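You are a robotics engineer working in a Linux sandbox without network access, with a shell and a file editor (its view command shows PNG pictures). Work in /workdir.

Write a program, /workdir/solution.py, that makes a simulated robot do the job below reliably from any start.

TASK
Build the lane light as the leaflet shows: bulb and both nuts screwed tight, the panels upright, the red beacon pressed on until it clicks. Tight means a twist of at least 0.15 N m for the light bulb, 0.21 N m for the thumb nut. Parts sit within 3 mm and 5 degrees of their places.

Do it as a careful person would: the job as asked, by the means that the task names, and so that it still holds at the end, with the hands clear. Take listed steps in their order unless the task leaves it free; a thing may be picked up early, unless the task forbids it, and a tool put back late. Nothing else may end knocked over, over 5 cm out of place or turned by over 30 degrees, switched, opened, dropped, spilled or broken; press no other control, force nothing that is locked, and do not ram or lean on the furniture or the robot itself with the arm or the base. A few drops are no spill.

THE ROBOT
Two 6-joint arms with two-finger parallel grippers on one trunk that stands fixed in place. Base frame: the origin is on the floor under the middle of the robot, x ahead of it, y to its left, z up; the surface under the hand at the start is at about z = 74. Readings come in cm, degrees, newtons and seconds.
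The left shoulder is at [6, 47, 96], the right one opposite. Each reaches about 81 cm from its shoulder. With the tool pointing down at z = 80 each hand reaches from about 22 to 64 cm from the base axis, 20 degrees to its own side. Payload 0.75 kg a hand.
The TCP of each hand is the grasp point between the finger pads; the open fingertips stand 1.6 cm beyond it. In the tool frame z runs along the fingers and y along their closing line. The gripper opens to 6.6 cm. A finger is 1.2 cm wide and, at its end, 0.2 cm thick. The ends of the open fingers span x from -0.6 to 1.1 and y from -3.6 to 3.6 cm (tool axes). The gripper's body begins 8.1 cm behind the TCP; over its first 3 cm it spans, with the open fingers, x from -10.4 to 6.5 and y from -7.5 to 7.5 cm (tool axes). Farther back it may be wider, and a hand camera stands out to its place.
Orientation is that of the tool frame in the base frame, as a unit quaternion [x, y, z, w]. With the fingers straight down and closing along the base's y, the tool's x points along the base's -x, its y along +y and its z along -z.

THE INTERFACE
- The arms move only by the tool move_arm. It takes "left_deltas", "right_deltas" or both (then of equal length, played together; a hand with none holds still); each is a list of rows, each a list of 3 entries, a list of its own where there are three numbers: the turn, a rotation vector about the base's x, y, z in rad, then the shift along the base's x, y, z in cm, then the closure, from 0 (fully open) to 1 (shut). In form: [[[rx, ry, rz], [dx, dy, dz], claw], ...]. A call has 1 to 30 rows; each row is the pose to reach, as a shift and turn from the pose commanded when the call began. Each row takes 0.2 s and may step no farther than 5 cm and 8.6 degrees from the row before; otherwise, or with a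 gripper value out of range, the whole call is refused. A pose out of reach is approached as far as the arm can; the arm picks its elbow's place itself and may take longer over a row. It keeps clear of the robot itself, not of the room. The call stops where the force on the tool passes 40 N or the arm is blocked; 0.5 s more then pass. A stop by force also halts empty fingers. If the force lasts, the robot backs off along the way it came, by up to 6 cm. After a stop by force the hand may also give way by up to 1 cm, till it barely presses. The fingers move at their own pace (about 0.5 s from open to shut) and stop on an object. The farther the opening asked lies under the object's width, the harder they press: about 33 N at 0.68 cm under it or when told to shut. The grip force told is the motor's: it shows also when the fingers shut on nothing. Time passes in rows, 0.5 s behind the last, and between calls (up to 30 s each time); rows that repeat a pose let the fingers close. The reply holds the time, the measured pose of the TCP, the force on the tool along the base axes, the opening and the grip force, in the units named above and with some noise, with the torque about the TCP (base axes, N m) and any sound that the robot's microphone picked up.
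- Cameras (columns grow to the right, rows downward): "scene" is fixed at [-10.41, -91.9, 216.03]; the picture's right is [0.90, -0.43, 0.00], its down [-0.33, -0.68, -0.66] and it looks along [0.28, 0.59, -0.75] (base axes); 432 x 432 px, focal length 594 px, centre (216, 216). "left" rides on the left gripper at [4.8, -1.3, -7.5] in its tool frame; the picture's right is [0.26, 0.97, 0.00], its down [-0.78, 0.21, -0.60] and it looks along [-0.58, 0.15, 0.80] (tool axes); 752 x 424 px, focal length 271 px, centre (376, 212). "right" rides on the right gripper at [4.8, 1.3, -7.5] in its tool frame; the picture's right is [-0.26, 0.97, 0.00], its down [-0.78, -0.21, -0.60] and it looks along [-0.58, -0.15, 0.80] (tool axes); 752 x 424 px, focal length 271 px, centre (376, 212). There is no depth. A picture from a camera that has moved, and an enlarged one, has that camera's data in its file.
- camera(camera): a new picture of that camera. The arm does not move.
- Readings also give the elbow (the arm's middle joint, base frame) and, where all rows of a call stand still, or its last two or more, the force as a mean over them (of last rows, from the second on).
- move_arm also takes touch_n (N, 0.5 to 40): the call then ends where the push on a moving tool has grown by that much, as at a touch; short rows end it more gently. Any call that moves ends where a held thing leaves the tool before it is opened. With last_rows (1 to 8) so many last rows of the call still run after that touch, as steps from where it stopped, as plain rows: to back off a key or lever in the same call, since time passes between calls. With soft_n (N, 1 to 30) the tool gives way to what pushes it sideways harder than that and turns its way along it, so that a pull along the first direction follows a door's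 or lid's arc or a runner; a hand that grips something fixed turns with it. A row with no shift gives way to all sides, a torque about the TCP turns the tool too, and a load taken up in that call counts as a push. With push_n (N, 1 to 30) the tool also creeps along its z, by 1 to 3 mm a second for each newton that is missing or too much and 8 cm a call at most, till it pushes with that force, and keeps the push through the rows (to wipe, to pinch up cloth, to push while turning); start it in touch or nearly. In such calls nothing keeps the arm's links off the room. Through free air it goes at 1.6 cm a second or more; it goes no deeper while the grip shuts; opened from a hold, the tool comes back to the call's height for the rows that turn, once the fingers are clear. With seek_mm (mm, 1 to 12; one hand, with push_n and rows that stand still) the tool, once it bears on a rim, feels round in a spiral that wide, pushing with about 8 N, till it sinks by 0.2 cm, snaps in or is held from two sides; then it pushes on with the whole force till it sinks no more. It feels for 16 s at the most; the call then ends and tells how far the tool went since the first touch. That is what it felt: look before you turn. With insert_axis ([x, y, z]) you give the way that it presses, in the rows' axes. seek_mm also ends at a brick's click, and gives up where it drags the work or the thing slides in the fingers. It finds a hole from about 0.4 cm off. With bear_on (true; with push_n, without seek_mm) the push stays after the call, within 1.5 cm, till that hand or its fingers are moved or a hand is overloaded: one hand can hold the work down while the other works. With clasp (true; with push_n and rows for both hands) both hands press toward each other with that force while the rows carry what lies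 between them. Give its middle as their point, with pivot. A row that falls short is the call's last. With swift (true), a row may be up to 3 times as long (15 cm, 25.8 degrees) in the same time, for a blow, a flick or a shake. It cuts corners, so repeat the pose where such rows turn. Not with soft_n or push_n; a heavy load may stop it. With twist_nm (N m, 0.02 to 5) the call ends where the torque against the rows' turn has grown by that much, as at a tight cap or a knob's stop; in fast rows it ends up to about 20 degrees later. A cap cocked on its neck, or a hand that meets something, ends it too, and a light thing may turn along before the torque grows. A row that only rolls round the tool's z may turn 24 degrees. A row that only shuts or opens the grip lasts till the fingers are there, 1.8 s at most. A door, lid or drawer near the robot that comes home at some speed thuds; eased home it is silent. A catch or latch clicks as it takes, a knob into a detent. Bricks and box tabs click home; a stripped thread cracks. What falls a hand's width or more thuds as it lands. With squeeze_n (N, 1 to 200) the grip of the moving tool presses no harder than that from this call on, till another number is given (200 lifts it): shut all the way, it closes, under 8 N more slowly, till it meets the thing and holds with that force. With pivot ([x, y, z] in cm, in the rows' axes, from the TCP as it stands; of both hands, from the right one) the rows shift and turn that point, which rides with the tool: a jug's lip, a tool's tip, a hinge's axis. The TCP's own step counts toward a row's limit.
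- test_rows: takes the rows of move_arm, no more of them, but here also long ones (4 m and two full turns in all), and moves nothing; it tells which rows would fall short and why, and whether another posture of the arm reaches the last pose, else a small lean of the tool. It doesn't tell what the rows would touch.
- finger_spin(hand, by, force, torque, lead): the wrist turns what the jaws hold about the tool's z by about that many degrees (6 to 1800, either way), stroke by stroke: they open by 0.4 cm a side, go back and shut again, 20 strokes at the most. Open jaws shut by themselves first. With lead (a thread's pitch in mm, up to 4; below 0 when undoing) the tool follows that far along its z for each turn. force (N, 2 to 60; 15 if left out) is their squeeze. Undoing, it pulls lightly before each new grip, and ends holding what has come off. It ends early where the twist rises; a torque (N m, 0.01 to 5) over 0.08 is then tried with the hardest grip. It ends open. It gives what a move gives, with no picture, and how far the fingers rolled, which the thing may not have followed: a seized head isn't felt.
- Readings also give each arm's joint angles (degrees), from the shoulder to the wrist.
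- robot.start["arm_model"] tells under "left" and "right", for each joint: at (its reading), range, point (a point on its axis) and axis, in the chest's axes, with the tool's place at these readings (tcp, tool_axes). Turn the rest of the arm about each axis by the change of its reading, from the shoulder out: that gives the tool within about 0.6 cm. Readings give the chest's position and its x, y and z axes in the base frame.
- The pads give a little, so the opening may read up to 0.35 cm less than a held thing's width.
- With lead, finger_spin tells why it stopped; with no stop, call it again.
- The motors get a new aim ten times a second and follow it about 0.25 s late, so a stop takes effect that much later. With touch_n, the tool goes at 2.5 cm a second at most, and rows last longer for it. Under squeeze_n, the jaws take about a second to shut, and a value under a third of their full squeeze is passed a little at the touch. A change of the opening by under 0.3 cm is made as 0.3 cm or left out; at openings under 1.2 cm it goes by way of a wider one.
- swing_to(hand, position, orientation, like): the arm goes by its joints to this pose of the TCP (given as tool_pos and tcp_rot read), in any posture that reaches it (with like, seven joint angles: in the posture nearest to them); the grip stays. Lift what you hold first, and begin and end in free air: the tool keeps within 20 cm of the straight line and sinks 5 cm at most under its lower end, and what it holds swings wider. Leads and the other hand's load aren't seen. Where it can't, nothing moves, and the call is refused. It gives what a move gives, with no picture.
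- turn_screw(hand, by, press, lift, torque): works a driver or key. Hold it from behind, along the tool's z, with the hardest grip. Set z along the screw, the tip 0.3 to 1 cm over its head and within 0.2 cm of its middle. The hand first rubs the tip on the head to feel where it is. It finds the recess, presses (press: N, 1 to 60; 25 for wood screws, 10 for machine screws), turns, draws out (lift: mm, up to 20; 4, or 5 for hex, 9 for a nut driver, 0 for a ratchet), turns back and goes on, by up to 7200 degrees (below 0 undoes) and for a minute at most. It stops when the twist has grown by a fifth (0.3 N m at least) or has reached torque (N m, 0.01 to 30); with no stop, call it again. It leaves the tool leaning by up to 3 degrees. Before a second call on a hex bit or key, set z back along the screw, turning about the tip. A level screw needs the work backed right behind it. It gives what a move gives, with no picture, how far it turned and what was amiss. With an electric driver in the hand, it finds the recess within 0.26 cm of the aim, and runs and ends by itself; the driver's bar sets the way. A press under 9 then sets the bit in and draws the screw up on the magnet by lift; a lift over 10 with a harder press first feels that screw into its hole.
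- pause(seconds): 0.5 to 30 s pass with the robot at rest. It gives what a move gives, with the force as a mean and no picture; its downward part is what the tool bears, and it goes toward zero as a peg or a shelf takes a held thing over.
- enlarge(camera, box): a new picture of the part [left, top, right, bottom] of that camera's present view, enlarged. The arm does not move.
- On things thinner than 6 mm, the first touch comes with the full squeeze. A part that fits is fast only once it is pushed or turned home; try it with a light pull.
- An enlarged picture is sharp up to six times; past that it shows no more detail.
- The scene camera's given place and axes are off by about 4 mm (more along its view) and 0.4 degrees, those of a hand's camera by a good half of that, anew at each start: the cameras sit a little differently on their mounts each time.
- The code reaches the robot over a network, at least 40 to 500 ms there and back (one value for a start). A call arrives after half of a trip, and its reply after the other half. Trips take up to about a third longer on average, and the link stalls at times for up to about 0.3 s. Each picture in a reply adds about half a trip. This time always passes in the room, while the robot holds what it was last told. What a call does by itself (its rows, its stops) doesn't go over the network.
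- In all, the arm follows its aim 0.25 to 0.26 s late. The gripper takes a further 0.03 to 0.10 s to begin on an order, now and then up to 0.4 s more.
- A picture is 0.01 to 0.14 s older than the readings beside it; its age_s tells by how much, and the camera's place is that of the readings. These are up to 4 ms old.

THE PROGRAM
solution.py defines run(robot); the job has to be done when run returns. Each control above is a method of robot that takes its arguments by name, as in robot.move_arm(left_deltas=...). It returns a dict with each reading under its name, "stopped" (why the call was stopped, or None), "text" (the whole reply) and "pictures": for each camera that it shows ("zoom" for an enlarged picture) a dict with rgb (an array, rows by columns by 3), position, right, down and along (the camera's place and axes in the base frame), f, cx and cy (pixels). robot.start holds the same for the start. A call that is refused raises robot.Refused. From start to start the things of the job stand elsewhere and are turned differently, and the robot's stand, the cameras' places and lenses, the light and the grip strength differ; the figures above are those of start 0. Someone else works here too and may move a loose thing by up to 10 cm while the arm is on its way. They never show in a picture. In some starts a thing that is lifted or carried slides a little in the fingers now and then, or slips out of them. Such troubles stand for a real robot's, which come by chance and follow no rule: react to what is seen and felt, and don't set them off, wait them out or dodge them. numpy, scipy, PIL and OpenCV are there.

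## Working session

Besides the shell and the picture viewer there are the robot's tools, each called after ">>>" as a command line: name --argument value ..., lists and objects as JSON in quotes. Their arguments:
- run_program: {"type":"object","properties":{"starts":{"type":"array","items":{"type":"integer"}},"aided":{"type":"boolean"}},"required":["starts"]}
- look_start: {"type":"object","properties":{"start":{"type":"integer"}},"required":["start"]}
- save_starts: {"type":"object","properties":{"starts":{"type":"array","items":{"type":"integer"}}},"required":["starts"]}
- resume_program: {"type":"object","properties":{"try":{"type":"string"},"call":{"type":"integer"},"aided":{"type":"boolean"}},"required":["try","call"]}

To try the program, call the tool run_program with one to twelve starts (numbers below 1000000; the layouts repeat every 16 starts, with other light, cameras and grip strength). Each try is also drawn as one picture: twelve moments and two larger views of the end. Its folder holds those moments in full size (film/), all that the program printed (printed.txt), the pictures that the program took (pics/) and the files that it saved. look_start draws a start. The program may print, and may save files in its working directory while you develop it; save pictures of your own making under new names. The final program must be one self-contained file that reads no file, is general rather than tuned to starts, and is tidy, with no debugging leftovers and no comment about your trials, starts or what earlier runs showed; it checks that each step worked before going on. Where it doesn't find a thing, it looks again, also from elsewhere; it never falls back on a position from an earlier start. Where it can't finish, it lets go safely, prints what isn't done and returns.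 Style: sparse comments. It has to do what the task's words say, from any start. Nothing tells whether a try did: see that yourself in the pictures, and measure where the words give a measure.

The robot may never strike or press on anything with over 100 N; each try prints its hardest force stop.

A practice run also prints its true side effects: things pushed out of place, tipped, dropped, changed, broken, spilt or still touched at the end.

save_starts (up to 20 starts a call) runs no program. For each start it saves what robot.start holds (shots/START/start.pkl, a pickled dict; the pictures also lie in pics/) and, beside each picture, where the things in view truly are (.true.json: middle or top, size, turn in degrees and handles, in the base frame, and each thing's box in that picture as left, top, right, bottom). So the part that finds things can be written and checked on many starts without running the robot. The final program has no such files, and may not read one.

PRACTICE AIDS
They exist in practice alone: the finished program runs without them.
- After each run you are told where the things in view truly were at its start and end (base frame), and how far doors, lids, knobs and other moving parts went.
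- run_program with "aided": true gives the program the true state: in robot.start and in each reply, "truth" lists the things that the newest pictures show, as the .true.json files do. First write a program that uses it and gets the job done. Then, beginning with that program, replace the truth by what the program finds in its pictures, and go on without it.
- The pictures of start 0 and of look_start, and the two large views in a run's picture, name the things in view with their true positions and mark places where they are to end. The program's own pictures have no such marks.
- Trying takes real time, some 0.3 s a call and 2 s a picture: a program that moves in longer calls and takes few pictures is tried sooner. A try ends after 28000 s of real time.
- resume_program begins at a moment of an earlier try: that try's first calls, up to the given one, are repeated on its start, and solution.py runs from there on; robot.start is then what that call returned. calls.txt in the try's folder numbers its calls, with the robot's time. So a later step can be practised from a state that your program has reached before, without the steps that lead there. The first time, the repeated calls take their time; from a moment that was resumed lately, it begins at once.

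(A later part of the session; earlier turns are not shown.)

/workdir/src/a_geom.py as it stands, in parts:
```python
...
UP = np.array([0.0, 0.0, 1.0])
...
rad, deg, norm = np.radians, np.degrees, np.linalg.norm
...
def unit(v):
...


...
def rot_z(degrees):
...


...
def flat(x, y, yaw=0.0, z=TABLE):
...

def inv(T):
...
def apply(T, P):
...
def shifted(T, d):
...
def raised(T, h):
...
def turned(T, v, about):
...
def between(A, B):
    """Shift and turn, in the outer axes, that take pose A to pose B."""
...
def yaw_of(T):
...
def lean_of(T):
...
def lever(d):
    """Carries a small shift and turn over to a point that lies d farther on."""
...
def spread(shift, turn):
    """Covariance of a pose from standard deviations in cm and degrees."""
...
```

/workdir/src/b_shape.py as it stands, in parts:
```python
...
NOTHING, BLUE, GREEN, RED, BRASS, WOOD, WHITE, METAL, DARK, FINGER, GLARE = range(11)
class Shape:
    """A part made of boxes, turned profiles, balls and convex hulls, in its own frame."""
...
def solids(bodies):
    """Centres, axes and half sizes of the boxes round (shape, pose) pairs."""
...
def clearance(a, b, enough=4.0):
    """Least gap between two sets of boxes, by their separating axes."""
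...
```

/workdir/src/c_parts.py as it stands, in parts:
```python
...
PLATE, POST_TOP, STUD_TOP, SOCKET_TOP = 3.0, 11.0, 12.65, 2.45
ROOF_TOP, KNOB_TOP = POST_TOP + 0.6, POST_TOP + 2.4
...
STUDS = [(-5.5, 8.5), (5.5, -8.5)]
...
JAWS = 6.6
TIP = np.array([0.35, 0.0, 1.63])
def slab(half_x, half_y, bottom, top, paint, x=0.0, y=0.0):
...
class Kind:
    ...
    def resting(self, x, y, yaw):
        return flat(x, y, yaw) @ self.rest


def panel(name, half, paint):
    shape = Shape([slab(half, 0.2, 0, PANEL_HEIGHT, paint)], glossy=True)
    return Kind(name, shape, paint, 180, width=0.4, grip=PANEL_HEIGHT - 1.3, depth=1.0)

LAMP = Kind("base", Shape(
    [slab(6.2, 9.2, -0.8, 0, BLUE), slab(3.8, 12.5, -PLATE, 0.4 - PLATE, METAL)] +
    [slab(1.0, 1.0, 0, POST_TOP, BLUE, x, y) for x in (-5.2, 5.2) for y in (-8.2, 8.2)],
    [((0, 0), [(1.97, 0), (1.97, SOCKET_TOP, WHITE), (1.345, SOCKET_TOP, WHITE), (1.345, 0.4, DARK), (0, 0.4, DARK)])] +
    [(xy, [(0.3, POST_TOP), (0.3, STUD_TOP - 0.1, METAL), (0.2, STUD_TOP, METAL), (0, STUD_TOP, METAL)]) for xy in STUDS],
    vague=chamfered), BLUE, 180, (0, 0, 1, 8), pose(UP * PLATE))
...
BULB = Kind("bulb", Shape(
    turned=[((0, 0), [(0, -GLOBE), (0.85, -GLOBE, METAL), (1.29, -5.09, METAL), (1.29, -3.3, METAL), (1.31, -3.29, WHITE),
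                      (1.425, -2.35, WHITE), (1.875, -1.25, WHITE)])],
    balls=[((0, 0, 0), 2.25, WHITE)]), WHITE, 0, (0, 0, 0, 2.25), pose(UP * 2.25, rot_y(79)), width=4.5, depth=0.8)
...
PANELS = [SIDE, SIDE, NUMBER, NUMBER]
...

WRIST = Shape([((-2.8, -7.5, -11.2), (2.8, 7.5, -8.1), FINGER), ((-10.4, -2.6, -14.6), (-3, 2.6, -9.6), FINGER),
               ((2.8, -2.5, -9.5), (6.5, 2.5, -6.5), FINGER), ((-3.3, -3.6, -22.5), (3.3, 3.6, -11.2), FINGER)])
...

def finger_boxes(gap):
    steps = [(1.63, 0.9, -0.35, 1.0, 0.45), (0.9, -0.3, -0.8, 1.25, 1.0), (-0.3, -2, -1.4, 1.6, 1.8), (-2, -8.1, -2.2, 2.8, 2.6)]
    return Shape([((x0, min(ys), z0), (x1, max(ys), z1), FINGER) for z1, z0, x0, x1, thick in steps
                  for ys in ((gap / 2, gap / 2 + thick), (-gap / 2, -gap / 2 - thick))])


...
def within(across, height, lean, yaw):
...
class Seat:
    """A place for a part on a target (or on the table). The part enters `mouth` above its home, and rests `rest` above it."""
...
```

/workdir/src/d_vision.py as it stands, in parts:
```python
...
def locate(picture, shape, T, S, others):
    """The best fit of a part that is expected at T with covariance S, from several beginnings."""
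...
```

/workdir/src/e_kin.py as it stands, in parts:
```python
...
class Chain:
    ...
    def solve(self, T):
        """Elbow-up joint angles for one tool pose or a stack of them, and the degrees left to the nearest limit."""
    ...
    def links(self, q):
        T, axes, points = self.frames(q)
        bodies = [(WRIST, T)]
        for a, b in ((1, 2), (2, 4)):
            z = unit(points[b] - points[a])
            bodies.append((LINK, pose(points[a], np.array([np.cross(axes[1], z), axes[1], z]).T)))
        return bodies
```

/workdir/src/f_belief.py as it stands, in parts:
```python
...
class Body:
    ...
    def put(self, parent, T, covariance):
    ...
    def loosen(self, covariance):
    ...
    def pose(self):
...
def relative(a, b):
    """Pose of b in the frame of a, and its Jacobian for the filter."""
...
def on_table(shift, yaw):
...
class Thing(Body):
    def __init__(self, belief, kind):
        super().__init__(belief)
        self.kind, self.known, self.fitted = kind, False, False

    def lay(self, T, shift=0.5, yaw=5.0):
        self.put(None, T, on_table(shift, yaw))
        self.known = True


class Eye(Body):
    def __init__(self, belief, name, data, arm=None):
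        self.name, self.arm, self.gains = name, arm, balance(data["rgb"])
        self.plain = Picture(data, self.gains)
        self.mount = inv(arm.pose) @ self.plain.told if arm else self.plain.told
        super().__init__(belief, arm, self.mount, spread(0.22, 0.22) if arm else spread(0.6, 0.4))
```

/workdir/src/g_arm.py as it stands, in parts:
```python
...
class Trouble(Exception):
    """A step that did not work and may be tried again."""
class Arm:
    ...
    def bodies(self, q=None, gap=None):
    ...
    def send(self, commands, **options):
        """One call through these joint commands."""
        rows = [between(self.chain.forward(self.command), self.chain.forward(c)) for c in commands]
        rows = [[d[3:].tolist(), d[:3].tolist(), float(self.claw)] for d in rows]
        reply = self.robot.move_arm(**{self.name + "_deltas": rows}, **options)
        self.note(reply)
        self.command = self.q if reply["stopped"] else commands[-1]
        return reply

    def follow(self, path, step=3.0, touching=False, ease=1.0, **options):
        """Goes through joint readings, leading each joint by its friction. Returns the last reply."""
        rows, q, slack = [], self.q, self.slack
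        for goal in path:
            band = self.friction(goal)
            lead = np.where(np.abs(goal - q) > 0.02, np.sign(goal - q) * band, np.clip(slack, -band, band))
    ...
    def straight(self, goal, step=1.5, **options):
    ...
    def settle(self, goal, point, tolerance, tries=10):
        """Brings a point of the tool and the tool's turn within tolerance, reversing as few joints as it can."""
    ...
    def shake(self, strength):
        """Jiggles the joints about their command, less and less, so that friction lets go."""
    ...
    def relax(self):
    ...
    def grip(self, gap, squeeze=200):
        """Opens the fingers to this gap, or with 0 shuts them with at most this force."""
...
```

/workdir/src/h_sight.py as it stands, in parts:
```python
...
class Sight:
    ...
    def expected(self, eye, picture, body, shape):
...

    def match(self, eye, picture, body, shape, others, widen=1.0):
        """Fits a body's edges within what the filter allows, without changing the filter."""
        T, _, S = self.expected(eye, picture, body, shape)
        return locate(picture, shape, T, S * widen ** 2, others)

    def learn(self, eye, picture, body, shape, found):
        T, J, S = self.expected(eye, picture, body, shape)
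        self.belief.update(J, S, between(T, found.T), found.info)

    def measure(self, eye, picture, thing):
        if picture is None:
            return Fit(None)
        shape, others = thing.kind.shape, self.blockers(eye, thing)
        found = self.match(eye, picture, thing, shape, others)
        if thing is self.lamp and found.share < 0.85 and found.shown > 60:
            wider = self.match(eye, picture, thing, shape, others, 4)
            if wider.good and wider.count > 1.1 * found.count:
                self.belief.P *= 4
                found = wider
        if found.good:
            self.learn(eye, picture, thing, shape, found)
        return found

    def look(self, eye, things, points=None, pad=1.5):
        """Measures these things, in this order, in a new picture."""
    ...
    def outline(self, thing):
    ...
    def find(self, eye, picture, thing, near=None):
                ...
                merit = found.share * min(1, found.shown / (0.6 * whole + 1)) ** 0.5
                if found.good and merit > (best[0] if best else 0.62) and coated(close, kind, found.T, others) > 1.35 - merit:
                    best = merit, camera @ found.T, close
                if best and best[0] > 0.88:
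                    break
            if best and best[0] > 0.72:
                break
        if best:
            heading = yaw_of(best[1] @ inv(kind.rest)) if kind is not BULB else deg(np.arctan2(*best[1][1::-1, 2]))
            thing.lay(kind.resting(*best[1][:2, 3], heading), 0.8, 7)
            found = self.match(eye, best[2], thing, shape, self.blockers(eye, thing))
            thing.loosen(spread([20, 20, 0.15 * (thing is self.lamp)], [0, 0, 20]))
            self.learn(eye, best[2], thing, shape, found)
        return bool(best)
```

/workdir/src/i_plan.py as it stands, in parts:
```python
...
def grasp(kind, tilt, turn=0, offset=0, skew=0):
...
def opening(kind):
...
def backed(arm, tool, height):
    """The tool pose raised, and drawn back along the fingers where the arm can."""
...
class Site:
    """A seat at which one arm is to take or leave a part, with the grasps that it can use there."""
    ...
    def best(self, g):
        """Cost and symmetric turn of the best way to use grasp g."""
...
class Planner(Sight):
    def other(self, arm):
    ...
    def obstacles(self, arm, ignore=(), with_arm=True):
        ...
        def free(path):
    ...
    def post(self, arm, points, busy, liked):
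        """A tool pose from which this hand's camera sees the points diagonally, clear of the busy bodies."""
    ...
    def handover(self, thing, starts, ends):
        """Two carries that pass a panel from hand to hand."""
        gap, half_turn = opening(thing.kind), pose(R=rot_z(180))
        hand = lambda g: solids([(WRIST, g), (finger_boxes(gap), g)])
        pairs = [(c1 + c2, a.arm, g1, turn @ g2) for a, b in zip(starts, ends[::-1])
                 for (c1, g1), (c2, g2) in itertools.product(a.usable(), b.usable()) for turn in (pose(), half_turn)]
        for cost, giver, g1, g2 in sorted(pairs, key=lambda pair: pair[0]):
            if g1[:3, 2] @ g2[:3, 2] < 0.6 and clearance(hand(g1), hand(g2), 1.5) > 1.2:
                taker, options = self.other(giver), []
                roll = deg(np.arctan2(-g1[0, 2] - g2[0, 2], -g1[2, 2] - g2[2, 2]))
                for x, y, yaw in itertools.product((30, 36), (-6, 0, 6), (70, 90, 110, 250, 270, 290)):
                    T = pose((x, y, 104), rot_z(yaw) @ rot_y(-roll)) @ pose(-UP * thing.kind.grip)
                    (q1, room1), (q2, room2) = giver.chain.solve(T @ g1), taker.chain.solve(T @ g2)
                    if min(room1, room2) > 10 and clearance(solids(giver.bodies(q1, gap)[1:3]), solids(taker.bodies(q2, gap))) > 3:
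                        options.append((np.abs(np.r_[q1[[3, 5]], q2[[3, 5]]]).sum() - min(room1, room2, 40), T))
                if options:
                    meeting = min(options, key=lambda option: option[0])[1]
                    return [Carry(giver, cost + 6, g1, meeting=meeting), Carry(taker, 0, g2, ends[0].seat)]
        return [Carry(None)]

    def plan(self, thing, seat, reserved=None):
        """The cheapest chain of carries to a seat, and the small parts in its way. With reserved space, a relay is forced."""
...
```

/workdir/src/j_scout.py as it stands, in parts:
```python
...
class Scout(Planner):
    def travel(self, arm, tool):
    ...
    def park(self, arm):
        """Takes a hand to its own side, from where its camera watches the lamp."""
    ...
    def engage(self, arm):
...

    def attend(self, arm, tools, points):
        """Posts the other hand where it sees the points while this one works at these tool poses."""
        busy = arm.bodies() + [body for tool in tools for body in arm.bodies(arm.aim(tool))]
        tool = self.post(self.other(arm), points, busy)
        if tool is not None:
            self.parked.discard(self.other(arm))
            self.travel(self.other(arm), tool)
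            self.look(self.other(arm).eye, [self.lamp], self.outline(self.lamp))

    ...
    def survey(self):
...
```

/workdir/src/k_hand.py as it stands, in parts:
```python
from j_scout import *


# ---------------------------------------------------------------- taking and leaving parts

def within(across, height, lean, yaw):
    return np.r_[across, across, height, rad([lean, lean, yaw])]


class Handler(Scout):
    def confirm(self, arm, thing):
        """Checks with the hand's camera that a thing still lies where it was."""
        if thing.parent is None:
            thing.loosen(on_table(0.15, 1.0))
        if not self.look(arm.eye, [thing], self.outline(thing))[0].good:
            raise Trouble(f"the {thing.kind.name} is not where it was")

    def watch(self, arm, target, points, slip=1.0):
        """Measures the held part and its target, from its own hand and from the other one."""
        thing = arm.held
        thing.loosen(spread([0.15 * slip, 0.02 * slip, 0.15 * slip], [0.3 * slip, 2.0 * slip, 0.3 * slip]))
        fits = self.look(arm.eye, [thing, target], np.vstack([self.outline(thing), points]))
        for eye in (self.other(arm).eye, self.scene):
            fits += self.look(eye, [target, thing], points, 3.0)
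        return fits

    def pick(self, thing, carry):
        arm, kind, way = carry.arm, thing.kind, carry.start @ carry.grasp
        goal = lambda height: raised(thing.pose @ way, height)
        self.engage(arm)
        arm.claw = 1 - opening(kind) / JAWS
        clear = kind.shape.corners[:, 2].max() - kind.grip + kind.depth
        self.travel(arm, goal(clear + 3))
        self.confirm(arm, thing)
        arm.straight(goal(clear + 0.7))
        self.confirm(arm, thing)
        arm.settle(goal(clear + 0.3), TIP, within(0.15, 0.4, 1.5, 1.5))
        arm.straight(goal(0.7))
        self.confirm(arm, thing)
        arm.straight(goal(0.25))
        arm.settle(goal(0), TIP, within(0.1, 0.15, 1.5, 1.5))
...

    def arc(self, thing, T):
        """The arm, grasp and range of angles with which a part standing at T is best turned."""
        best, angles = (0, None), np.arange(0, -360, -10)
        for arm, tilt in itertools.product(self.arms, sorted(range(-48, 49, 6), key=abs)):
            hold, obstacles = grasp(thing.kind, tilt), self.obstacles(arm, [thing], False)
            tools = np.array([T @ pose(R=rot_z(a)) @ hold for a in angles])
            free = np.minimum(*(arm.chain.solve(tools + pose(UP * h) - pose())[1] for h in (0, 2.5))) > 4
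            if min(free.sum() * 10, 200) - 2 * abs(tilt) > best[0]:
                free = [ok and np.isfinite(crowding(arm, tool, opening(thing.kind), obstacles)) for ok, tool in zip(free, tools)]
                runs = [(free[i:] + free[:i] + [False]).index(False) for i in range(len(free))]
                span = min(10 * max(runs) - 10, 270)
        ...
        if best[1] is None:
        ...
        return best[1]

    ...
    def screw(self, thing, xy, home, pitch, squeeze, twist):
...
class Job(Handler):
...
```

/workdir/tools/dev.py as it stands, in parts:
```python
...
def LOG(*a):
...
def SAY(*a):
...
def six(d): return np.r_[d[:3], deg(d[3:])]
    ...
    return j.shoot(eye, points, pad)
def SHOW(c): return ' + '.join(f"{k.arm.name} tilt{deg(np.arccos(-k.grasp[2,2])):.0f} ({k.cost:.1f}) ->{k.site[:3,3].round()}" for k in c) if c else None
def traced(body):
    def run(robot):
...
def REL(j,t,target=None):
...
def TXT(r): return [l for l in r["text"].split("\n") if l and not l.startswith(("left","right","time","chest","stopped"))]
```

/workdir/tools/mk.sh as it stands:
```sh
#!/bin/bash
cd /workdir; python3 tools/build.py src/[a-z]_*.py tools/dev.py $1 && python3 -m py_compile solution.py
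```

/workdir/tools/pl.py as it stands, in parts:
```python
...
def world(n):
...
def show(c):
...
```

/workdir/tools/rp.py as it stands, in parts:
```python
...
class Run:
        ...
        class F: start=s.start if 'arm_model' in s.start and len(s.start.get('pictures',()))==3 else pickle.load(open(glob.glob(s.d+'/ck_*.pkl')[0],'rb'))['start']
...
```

View /tmp/m.png

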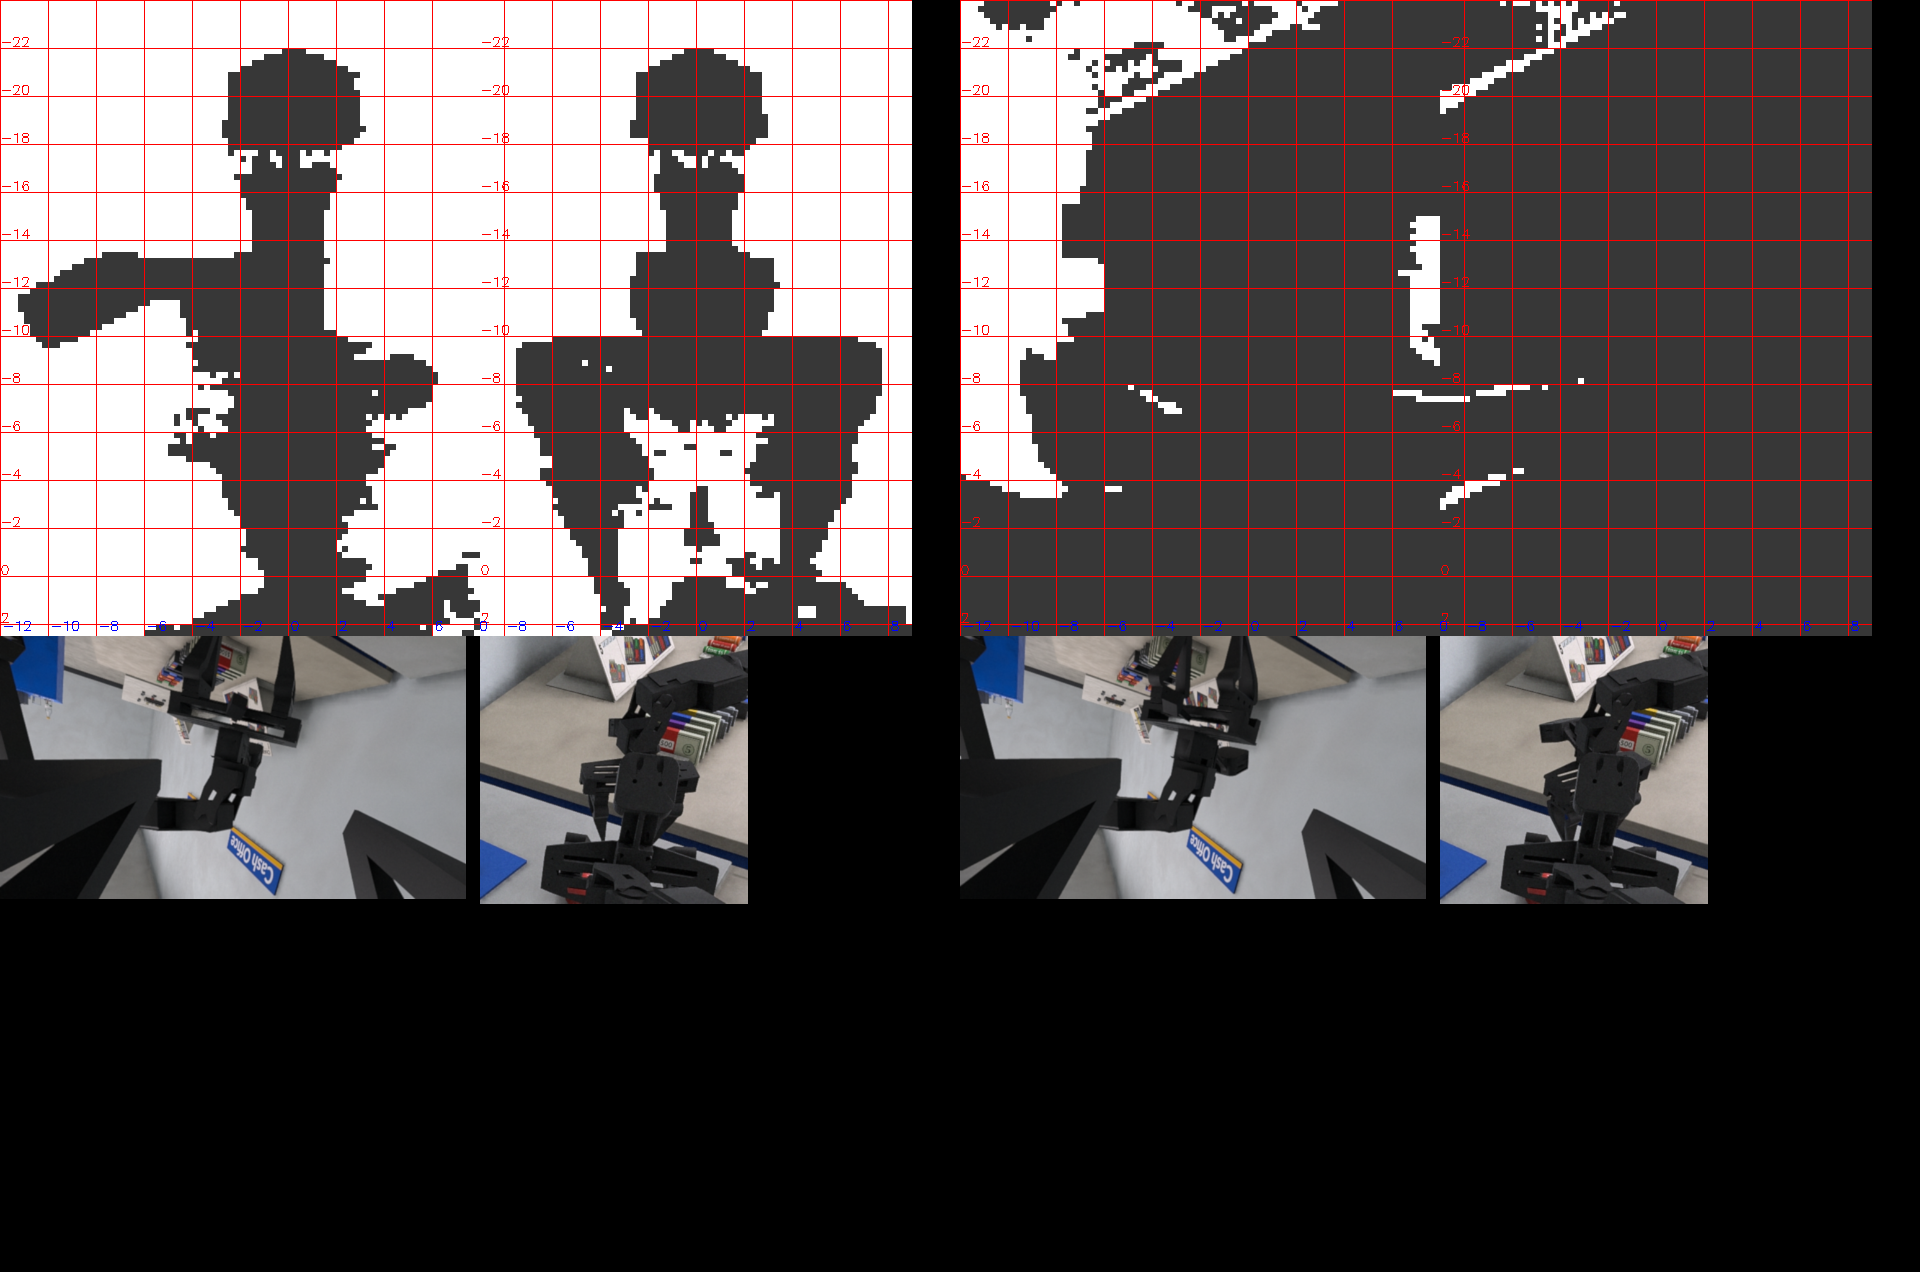

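```bash
cd /workdir; python3 - <<'E'
s=open('src/c_parts.py').read()
a=s.index('WRIST = Shape');b=s.index('def finger_boxes')
s=s[:a]+'''HAND = Shape([((-2.7, -7.6, -10.1), (2.5, 7.6, -7.0), FINGER), ((-4.2, -2.2, -13.5), (1.8, 2.2, -10), FINGER),
              ((-11.2, -3, -13.6), (-4.2, 3, -9.6), FINGER), ((2.5, -2.4, -9.3), (6.4, 2.4, -6.7), FINGER)])
WRIST = Shape([((-3.8, -2.9, -22), (1.9, 2.9, -13.3), FINGER)])
UPPER_ARM, FOREARM = Shape([slab(4, 3.8, -3, 33, FINGER)]), Shape([slab(3.4, 2.9, -3, 31.8, FINGER)])


'''+s[b:]
open('src/c_parts.py','w').write(s)
s=open('src/e_kin.py').read()
a=s.index('        bodies = [(WRIST, T)]')
s=s[:a]+'''        bodies = [(HAND, T), (WRIST, turned(T, -rad(q[5]) * axes[5], points[5]))]
        for shape, a, b in ((UPPER_ARM, 1, 2), (FOREARM, 2, 4)):
            z = unit(points[b] - points[a])
            bodies.append((shape, pose(points[a], np.array([np.cross(axes[1], z), axes[1], z]).T)))
        return bodies
'''
open('src/e_kin.py','w').write(s)
s=open('src/i_plan.py').read()
s=s.replace("solids([(WRIST, g), (finger_boxes(gap), g)])","solids([(HAND, g), (finger_boxes(gap), g)])").replace("giver.bodies(q1, gap)[1:3]","giver.bodies(q1, gap)[1:4]")
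open('src/i_plan.py','w').write(s)
E
cat > /tmp/d.py <<'E'
import sys;sys.path.insert(0,'/workdir/tools')
from pl import *
import e_kin
e_kin.LONGEST=60.3
rng=np.random.default_rng(0)
for n,yaw in ((1,18),(15,206)):
    j=world(n);t=j.bulb;c=t.pose[:2,3]+1.62*rot_z(yaw)[:2,0]
    if n==15: j.lamp.lay(LAMP.resting(51,19,0))
    t.lay(BULB.resting(*c,yaw));arm=j.arms[0];F=j.furniture[0];j.furniture=[(F[0],shifted(F[1],[2,0,0]))]
    ob=j.obstacles(arm,[t],False)
    for name,at,dep,gap in (('globe',0,.6,5.8),):
        Rs=Rotation.random(150000,random_state=0).as_matrix();ax=t.pose[:3,2]
        Rs=Rs[(Rs[:,2,2]<-.1)&(np.abs(Rs[:,:,1]@ax)<(.7 if at==0 else .15))]
        T=np.tile(np.eye(4),(len(Rs),1,1));T[:,:3,:3]=Rs;T[:,:3,3]=apply(t.pose,(0,0,at))-Rs@[.35,0,TIP[2]-dep]
        q,room=arm.chain.solve(T);ok=np.nonzero(room>0)[0][:7000];res=[]
        for i in ok:
            *l,f=arm.bodies(q[i],gap);a,b=clearance(solids(l),ob),clearance(solids([f]),ob);res.append((min(a,b+.5),i,a,b))
        res.sort(reverse=True);print(n,name,c,len(ok),sum(r[0]>.5 for r in res))
        for s,i,a,b in res[:7]: print('   ',round(a,2),round(b,2),'z',Rs[i][:,2],'y',Rs[i][:,1],'room',room[i].round(1),'skew',round(deg(np.arcsin(Rs[i][:,1]@ax))),q[i].round())
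E
python3 /tmp/d.py
```

```text
1 globe [63.44 21.2 ] 7000 0
    0.24 -0.39 z [ 0.1  -0.63 -0.77] y [-0.15 -0.78  0.61] room 4.2 skew -15 [ 13.  62.  53.  45.  58. 164.]
    0.76 -0.48 z [ 0.09 -0.66 -0.75] y [-0.07 -0.75  0.66] room 3.5 skew -10 [ 12.  62.  53.  47.  59. 166.]
    0.04 -0.51 z [ 0.17 -0.66 -0.74] y [ 0.02 -0.74  0.67] room 3.8 skew -5 [ 13.  59.  61.  51.  51. 167.]
    -0.02 -0.58 z [ 0.12 -0.69 -0.71] y [-0.14 -0.72  0.68] room 4.7 skew -13 [ 12.  61.  57.  52.  56. 158.]
    1.35 -0.58 z [ 0.04 -0.71 -0.71] y [-0.03 -0.71  0.71] room 0.4 skew -6 [ 11.  66.  48.  50.  64. 168.]
    -0.09 0.14 z [ 0.26  0.05 -0.97] y [-0.09  1.    0.02] room 1.6 skew 13 [ 27.  64.  39. -10.  65.  35.]
    0.33 -0.6 z [ 0.18 -0.69 -0.7 ] y [ 0.02 -0.71  0.7 ] room 7.1 skew -4 [ 12.  59.  62.  55.  51. 164.]
15 globe [63.74  9.69] 5231 0
    0.26 -0.26 z [ 0.26 -0.54 -0.8 ] y [ 0.   -0.83  0.56] room 0.5 skew 27 [  27.   65.   44.   32.   44. -166.]
    0.46 -0.27 z [ 0.26 -0.55 -0.79] y [-0.04 -0.83  0.56] room 0.5 skew 30 [  26.   65.   44.   33.   44. -170.]
    0.09 -0.28 z [ 0.31 -0.53 -0.79] y [ 0.   -0.83  0.56] room 2.8 skew 28 [  27.   63.   49.   32.   38. -167.]
    0.08 -0.23 z [ 0.29 -0.56 -0.77] y [ 0.17  0.83 -0.54] room 0.6 skew -37 [26. 65. 45. 34. 42.  1.]
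    0.3 -0.43 z [ 0.28 -0.62 -0.73] y [ 0.12  0.78 -0.61] room 0.6 skew -34 [25. 65. 47. 42. 41. -3.]
    0.3 -0.48 z [ 0.28 -0.63 -0.72] y [ 0.1   0.77 -0.63] room 0.8 skew -33 [25. 65. 48. 45. 40. -3.]
    -0.03 -0.24 z [ 0.28 -0.56 -0.78] y [ 0.14  0.83 -0.54] room 0.2 skew -36 [26. 66. 44. 34. 43.  3.]
```

```bash
cd /workdir
python3 - <<'E'
s=open('src/f_belief.py').read()
s=s.replace('''        self.kind, self.known, self.fitted = kind, False, False
''','''        self.kind, self.known, self.fitted, self.haunts = kind, False, False, []
''')
s=s.replace('''        self.known = True


class Eye''','''        self.known = True

    @property
    def carried(self):
        return getattr(self.parent, "held", None) is self

    def give(self, amount):
        """The covariance of the ways in which it can have moved, where it is."""
        if self.parent is None:
            return on_table(0.3 * amount, 2.5 * amount)
        if not self.carried:
            return spread(0.1 * amount, amount)
        covariance, arm = spread(np.array([0.15, 0.02, 0.15]) * amount, np.array([0.4, 2, 0.4]) * amount), self.T[:3, 3] - TIP + UP * self.kind.depth
        covariance[3:, 3:] += np.outer(self.T[:3, 2], self.T[:3, 2]) * rad(1.5 * amount * (self.kind not in PANELS)) ** 2
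        return lever(arm) @ covariance @ lever(arm).T


class Eye''')
open('src/f_belief.py','w').write(s)

s=open('src/h_sight.py').read()
a=s.index('    def match(');b=s.index('    def learn(')
s=s[:a]+'''    def match(self, eye, picture, body, shape, others):
        """Fits a body's edges within what the filter allows, without changing the filter."""
        T, _, S = self.expected(eye, picture, body, shape)
        return locate(picture, shape, T, S, others)

'''+s[b:]
a=s.index('        if thing is self.lamp and found.share');b=s.index('        if found.good:\n            self.learn(eye, picture, thing')
s=s[:a]+'''        if found.share < 0.8 and found.shown > 40:
            trusted = self.belief.P.copy()
            if thing is self.lamp:
                self.belief.P *= 9
            else:
                thing.loosen(thing.give(4))
            wider = self.match(eye, picture, thing, shape, others)
            if wider.good and wider.count > 1.15 * found.count and wider.share > 0.7:
                found = wider
            else:
                self.belief.P = trusted
'''+s[b:]
open('src/h_sight.py','w').write(s)

s=open('src/g_arm.py').read()
s=s.replace('''        self.command = self.q if reply["stopped"] else commands[-1]
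        return reply
''','''        self.command = self.q if reply["stopped"] else commands[-1]
        if self.held and self.gap < 0.4 * self.held.kind.width:
            thing, self.held = self.held, None
            thing.put(None, thing.pose, on_table(3, 30))
            thing.known = False
            raise Trouble(f"the {thing.kind.name} slipped out of the fingers")
        return reply
''')
open('src/g_arm.py','w').write(s)
s=open('src/j_scout.py').read()
s=s.replace("def attend(self, arm, tools, points):","def attend(self, arm, tools, points, bearing=135):").replace("self.post(self.other(arm), points, busy)","self.post(self.other(arm), points, busy, bearing)")
open('src/j_scout.py','w').write(s)

s=open('src/k_hand.py').read()
tail=s[s.index('    def arc('):]
head='''from j_scout import *


# ---------------------------------------------------------------- taking and leaving parts

class Handler(Scout):
    def confirm(self, arm, thing):
        """Checks with the hand's camera that a thing still is where it was."""
        thing.loosen(thing.give(0.5))
        if not self.look(arm.eye, [thing], self.outline(thing))[0].good:
            thing.known = thing.carried
            raise Trouble(f"the {thing.kind.name} is not where it was")

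    def pick(self, thing, carry):
        arm, kind, giver = carry.arm, thing.kind, thing.parent if thing.carried else None
        goal = lambda height: backed(arm, thing.pose @ carry.grasp, height)
        if not giver:
            self.engage(arm)
        self.parked.discard(arm)
        arm.claw = 1 - opening(kind) / JAWS
        clear = kind.shape.corners[:, 2].max() - kind.grip + kind.depth
        self.travel(arm, goal(clear + 3))
        for height in (clear + 1.0, 0.7):
            self.confirm(arm, thing)
            if height < 1:
                arm.settle(goal(clear + 0.5), TIP, within(0.2, 0.5, 2, 2))
            arm.straight(goal(height))
        self.confirm(arm, thing)
        arm.straight(goal(0.25))
        arm.settle(goal(0), TIP, within(0.12, 0.17, 1.5, 1.5), 6)
        arm.grip(0)
        if not -min(0.45, 0.6 * kind.width) < arm.gap - kind.width < 0.3:
            raise Trouble(f"the {kind.name} was not gripped")
        T, lift = inv(arm.pose) @ thing.pose, self.way_out(thing)
        T[1, 3] = -(T[:3, :3] @ (UP * kind.grip))[1]
        if giver:
            self.let_go(giver)
            giver.straight(shifted(giver.pose, -7 * giver.pose[:3, 2]))
        thing.haunts = [(thing.parent, thing.T)] if not giver and thing.parent else thing.haunts
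        thing.put(arm, T, spread(0.03, 0.8))
        arm.held = thing
        thing.loosen(thing.give(1.5))
        if giver:
            self.park(giver)
        else:
            arm.straight(raised(arm.pose, lift))
        thing.loosen(thing.give(0.5))
        self.look(arm.eye, [thing], self.outline(thing))

    def way_out(self, thing):
        """How far a part has to be lifted to come free."""
        if thing.kind in PANELS and norm((thing.pose - self.lamp.pose)[:2, 3]) < 10:
            return max(self.lamp.pose[2, 3] + STUD_TOP + 1 - thing.pose[2, 3], 1)
        return 3.5

    def let_go(self, arm):
        thing, arm.held = arm.held, None
        arm.relax()
        arm.grip(opening(thing.kind))

    def watch(self, arm, seat, slip):
        """Measures the held part and its target, from both hands and the scene camera. Returns the doubt at its tip, in cm."""
        thing, points = arm.held, apply(seat.at(seat.mouth), seat.tip)
        thing.loosen(thing.give(slip))
        self.look(arm.eye, [thing, seat.target], np.vstack([self.outline(thing), points]))
        for eye in (self.other(arm).eye, self.scene):
            self.look(eye, [seat.target, thing], points, 3.0)
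        T, J = relative(seat.target, thing)
        rows = [(lever(T[:3, :3] @ point) @ J)[:2] for point in seat.tip]
        return max(np.trace(row @ self.belief.P @ row.T) for row in rows) ** 0.5

    def approach(self, arm, seat):
        """The tool's pose, as a function of the held part's height over its home."""
        thing = arm.held
        turn = Site(self, arm, thing, seat, holds=[inv(thing.T)]).best(0)[1]
        if turn is None:
            raise Trouble(f"the {thing.kind.name} cannot be set down as it is held")
        return lambda height: seat.at(height) @ turn @ inv(thing.T)

    def align(self, arm, seat, goal):
        """Brings the held part's tip just over the mouth of its seat."""
        for step in range(6):
            doubt = self.watch(arm, seat, 0.25 if step else 1.0)
            tip = apply(arm.held.T, seat.tip.mean(0) * UP)
            miss = between(arm.pose @ pose(tip), goal(seat.mouth + 0.4) @ pose(tip))
            if np.abs(miss / seat.tolerance).max() < 1 and doubt < 0.2:
                return
            if norm(miss[:3]) > 1.2:
                arm.straight(goal(seat.mouth + 1.0))
            else:
                arm.settle(goal(seat.mouth + 0.4), tip, 0.8 * seat.tolerance, 6)

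    def sink(self, arm, goal, until, stride):
        """Lowers the held part to a height, or till it bears on something. Returns the height that it reached."""
        height, extra = arm.pose[2, 3] - goal(0)[2, 3], 0.0
        while height > until + 0.03 and extra < 0.7:
            arm.straight(goal(max(height - stride, until - 0.2) - extra), step=0.6, touching=True)
            before, height = height, arm.pose[2, 3] - goal(0)[2, 3]
            if before - height < 0.12:
                extra += 0.25 + (arm.force[2] > 7)
        return height

    def insert(self, arm, seat):
        """Lowers the held part into its seat. Where it catches on the rim, jiggles it, then lifts it and tries anew."""
        thing, inside = arm.held, max(seat.mouth - 1.3, seat.rest)
        points, goal = apply(seat.at(seat.mouth), seat.tip), self.approach(arm, seat)
        self.travel(arm, goal(seat.mouth + 3))
        self.look(arm.eye, [seat.target])
        for bearing in (135, 135, 110, 160, 135):
            self.attend(arm, [goal(seat.rest)], points, bearing)
            self.align(arm, seat, goal)
            slack = 0.4 * (seat.mouth - inside)
            height = self.sink(arm, goal, inside, 0.5)
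            for strength in (1.0, 1.7):
                if height > inside + slack:
                    arm.shake(strength)
                    height = self.sink(arm, goal, inside, 0.4)
            self.watch(arm, seat, 1.0)
            tips = apply(inv(seat.at()) @ thing.pose, seat.tip)
            if lean_of(thing.pose) < 5 and (tips - seat.tip)[:, 2].max() < inside + slack + 0.1:
                self.sink(arm, goal, seat.rest, 2.0)
                return goal
            arm.straight(goal(seat.mouth + 1.5))
        raise Trouble(f"the {thing.kind.name} did not go in")

    def leave(self, arm, seat):
        """Opens the fingers, draws back, and measures where the part has come to rest."""
        thing = arm.held
        if seat.target:
            thing.put(seat.target, inv(seat.target.pose) @ thing.pose, spread([0.1, 0.1, 0.25], 1.5))
            thing.T[2, 3] = min(thing.T[2, 3], seat.home[2, 3] + (0 if thing.kind in PANELS else seat.rest + 0.1))
        else:
            thing.lay(thing.kind.settled(thing.pose), 0.4, 4)
        self.let_go(arm)
        arm.straight(backed(arm, arm.pose, 4))

    def lay_down(self, arm, seat):
        thing, goal = arm.held, self.approach(arm, seat)
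        self.travel(arm, goal(3.5))
        thing.loosen(thing.give(1.0))
        self.look(arm.eye, [thing, self.lamp])
        arm.straight(goal(1.0))
        arm.settle(goal(0.7), TIP, within(0.25, 0.4, 2, 3), 4)
        self.sink(arm, goal, -0.1, 0.5)
        self.leave(arm, seat)
        self.confirm(arm, thing)

'''
open('src/k_hand.py','w').write(head+tail)
s=open('src/c_parts.py').read()
s=s.replace('''        return flat(x, y, yaw) @ self.rest
''','''        return flat(x, y, yaw) @ self.rest

    def settled(self, T):
        """The resting pose that is nearest to T."""
        return self.resting(*T[:2, 3], yaw_of(T) if self.rest[2, 2] > 0.9 else deg(np.arctan2(T[1, 2], T[0, 2])))
''')
open('src/c_parts.py','w').write(s)
s=open('src/h_sight.py').read()
s=s.replace('''            heading = yaw_of(best[1] @ inv(kind.rest)) if kind is not BULB else deg(np.arctan2(*best[1][1::-1, 2]))
            thing.lay(kind.resting(*best[1][:2, 3], heading), 0.8, 7)
''','''            thing.lay(kind.settled(best[1]), 0.8, 7)
''')
open('src/h_sight.py','w').write(s)
s=open('tools/dev.py').read()
a=s.index('def SHOW');b=s.index('def traced')
s=s[:a]+'''def SHOW(c): return ' + '.join('NONE' if k.arm is None else f"{k.arm.name[0]}{deg(np.arccos(-k.grasp[2,2])):.0f}({k.cost:.1f})"+(f">{k.seat.at()[:2,3].round()}" if k is not c[-1] and k.seat else '') for k in c)
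def WRAP(cls,name,show=lambda s,a,r:r):
    f=getattr(cls,name)
    def g(self,*a,**k):
        r=f(self,*a,**k);LOG(' ',name,show(self,a,r));return r
    setattr(cls,name,g)
WRAP(Handler,'watch',lambda s,a,r:f'{r:.2f} {six(between(a[1].at(),a[0].held.pose))[:3]} lean {deg(a[0].held.pose[:2,2])}')
WRAP(Handler,'sink',lambda s,a,r:f'to {a[2]:.2f} got {r:.2f} F {a[0].force}')
WRAP(Handler,'pick',lambda s,a,r:f'{a[0].kind.name} in hand {six(between(inv(a[1].grasp),a[0].T))}')
WRAP(Arm,'shake',lambda s,a,r:a)
'''+s[b:]
open('tools/dev.py','w').write(s)
E
cat > /tmp/x8.py <<'E'
@traced
def run(robot):
    j=Job(robot);j.survey();L=j.lamp
    def views(arm,t):
        for e in (arm.eye,j.other(arm).eye,j.scene): j.look(e,[j.lamp,t],j.outline(t),4);SAY(t.kind.name,REL(j,t))
    def bring(t,seat):
        while True:
            c,b=j.plan(t,seat);SAY(SHOW(c));k=c[0];j.pick(t,k)
            if k.seat is seat: return k.arm,j.insert(k.arm,seat)
            j.lay_down(k.arm,k.seat)
    t=j.roof;seat=Seat(L,pose(UP*POST_TOP),1.65,0,[(*xy,0) for xy in STUDS],within(.08,.3,.7,.45))
    arm,goal=bring(t,seat);j.leave(arm,seat);views(arm,t)
    t=j.beacon;seat=Seat(L,pose(UP*ROOF_TOP),1.8,.8,[(0,0,0)],within(.1,.3,1,10))
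    arm,goal=bring(t,seat)
    for d in np.arange(.4,-3,-.4):
        r=arm.straight(goal(d),touching=True);SAY(d,REL(j,t),arm.force,TXT(r),r['stopped'])
        if arm.force[2]>30 or 'click' in r['text'] or r['stopped']: break
    j.leave(arm,seat);views(arm,t)
    t=j.nuts[0];seat=Seat(L,pose((*STUDS[0],ROOF_TOP)),1.05,.75,[(0,0,0)],within(.08,.3,1.5,10))
    arm,goal=bring(t,seat)
    SAY('deeper',j.sink(arm,goal,0,.3))
    j.leave(arm,seat);views(arm,t)
    t.put(j.lamp,pose((*STUDS[0],t.T[2,3])),spread(.02,.3))
    SAY(j.screw(t,STUDS[0],ROOF_TOP+.1,.1,25,.3))
E
tools/mk.sh /tmp/x8.py
```

```text
(no output)
```

>>> run_program --starts '[13,4]'

```text
start 13: the program ran to its end; ended at 141 s after 121 calls; force stops 0; side effects: none; picture: runs/022_start13/film.png
truly, at the start (base frame, cm): side panel middle [40.8, 25.1, 79.9], turned -73.0 degrees; number panel middle [49.4, 27.7, 79.9], turned -73.0 degrees; side panel middle [45.1, 26.4, 79.9], turned -73.0 degrees; number panel middle [53.7, 29.0, 79.9], turned -73.0 degrees; lamp roof middle [48.9, -20.3, 75.2], turned -78.0 degrees; light bulb middle [30.5, 9.1, 75.9], turned 146.0 degrees; thumb nut middle [23.9, -26.0, 74.7], turned 112.0 degrees; thumb nut middle [25.0, -33.3, 74.7], turned 106.0 degrees; red beacon middle [33.8, -30.7, 76.4], turned -69.0 degrees; bulb holder middle [28.0, -15.0, 75.0], turned -90.0 degrees; panel rack middle [47.5, 27.1, 75.0], turned -73.0 degrees
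truly, at the end (base frame, cm): side panel middle [40.8, 25.1, 79.9], turned -73.0 degrees; number panel middle [49.4, 27.7, 79.9], turned -73.0 degrees; side panel middle [45.1, 26.4, 79.9], turned -73.0 degrees; number panel middle [53.7, 29.0, 79.9], turned -73.0 degrees; lamp roof middle [40.9, 3.9, 89.2], turned -90.0 degrees; light bulb middle [30.5, 9.1, 75.9], turned 146.0 degrees; thumb nut middle [23.9, -26.0, 74.7], turned 112.0 degrees; thumb nut middle [25.0, -33.3, 74.7], turned 106.0 degrees; red beacon middle [33.8, -30.7, 76.4], turned -69.0 degrees; bulb holder middle [28.0, -15.0, 75.0], turned -90.0 degrees; panel rack middle [47.5, 27.1, 75.0], turned -73.0 degrees
[28] r18(2.6)
[110] roof [-0.08 -0.09 10.94 -0.27  0.02]
[111] roof [-0.08 -0.09 10.99 -0.24  0.06]
[112] roof [-0.08 -0.1  10.99 -0.24  0.05]
[112] r24(3.3)
[121] Traceback (most recent call last):
  File "solution.py", line 1706, in run
    try: body(TAP)
         ~~~~^^^^^
  File "solution.py", line 1733, in run
    arm,goal=bring(t,seat)
             ~~~~~^^^^^^^^
  File "solution.py", line 1727, in bring
    c,b=j.plan(t,seat);SAY(SHOW(c));k=c[0];j.pick(t,k)
                                           ~~~~~~^^^^^
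  File "solution.py", line 1696, in g
    r=f(self,*a,**k);LOG(' ',name,show(self,a,r));return r
  File "solution.py", line 1430, in pick
    self.confirm(arm, thing)
    ~~~~~~~~~~~~^^^^^^^^^^^^
  File "solution.py", line 1414, in confirm
    raise Trouble(f"the {thing.kind.name} is not where it was")
<run_path>.Trouble: the beacon is not where it was

start 4: the program ran to its end; ended at 115 s after 80 calls; force stops 0; side effects: none; picture: runs/022_start4/film.png
truly, at the start (base frame, cm): side panel middle [37.2, 34.1, 79.9], turned -90.0 degrees; number panel middle [46.2, 34.1, 79.9], turned -90.0 degrees; side panel middle [41.7, 34.1, 79.9], turned -90.0 degrees; number panel middle [50.7, 34.0, 79.9], turned -90.0 degrees; lamp roof middle [51.6, -18.8, 75.2], turned -130.0 degrees; light bulb middle [30.1, 8.1, 75.9], turned -173.0 degrees; thumb nut middle [28.6, -2.0, 74.7], turned -127.0 degrees; thumb nut middle [42.8, -38.4, 74.7], turned -152.0 degrees; red beacon middle [30.6, -25.4, 76.4], turned -10.0 degrees; bulb holder middle [33.0, -10.0, 75.0], turned -90.0 degrees; panel rack middle [44.2, 34.1, 75.0], turned -90.0 degrees
truly, at the end (base frame, cm): side panel middle [37.2, 34.1, 79.9], turned -90.0 degrees; number panel middle [46.2, 34.1, 79.9], turned -90.0 degrees; side panel middle [41.7, 34.1, 79.9], turned -90.0 degrees; number panel middle [50.7, 34.0, 79.9], turned -90.0 degrees; lamp roof middle [46.0, 9.1, 89.2], turned -90.0 degrees; light bulb middle [30.1, 8.1, 75.9], turned -173.0 degrees; thumb nut middle [28.6, -2.0, 74.7], turned -127.0 degrees; thumb nut middle [42.8, -38.4, 74.7], turned -152.0 degrees; red beacon middle [30.6, -25.4, 76.4], turned -10.0 degrees; bulb holder middle [33.0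, -10.0, 75.0], turned -90.0 degrees; panel rack middle [44.2, 34.1, 75.0], turned -90.0 degrees
[29] r42(5.2)
[70] roof [-0.03  0.04 11.02 -0.23 -0.15]
[71] roof [-0.03  0.05 11.01 -0.22 -0.06]
[72] roof [-0.03  0.05 11.01 -0.22 -0.06]
[72] r36(5.0)
[80] Traceback (most recent call last):
  File "solution.py", line 1706, in run
    try: body(TAP)
         ~~~~^^^^^
  File "solution.py", line 1733, in run
    arm,goal=bring(t,seat)
             ~~~~~^^^^^^^^
  File "solution.py", line 1727, in bring
    c,b=j.plan(t,seat);SAY(SHOW(c));k=c[0];j.pick(t,k)
                                           ~~~~~~^^^^^
  File "solution.py", line 1696, in g
    r=f(self,*a,**k);LOG(' ',name,show(self,a,r));return r
  File "solution.py", line 1430, in pick
    self.confirm(arm, thing)
    ~~~~~~~~~~~~^^^^^^^^^^^^
  File "solution.py", line 1414, in confirm
    raise Trouble(f"the {thing.kind.name} is not where it was")
<run_path>.Trouble: the beacon is not where it was
```

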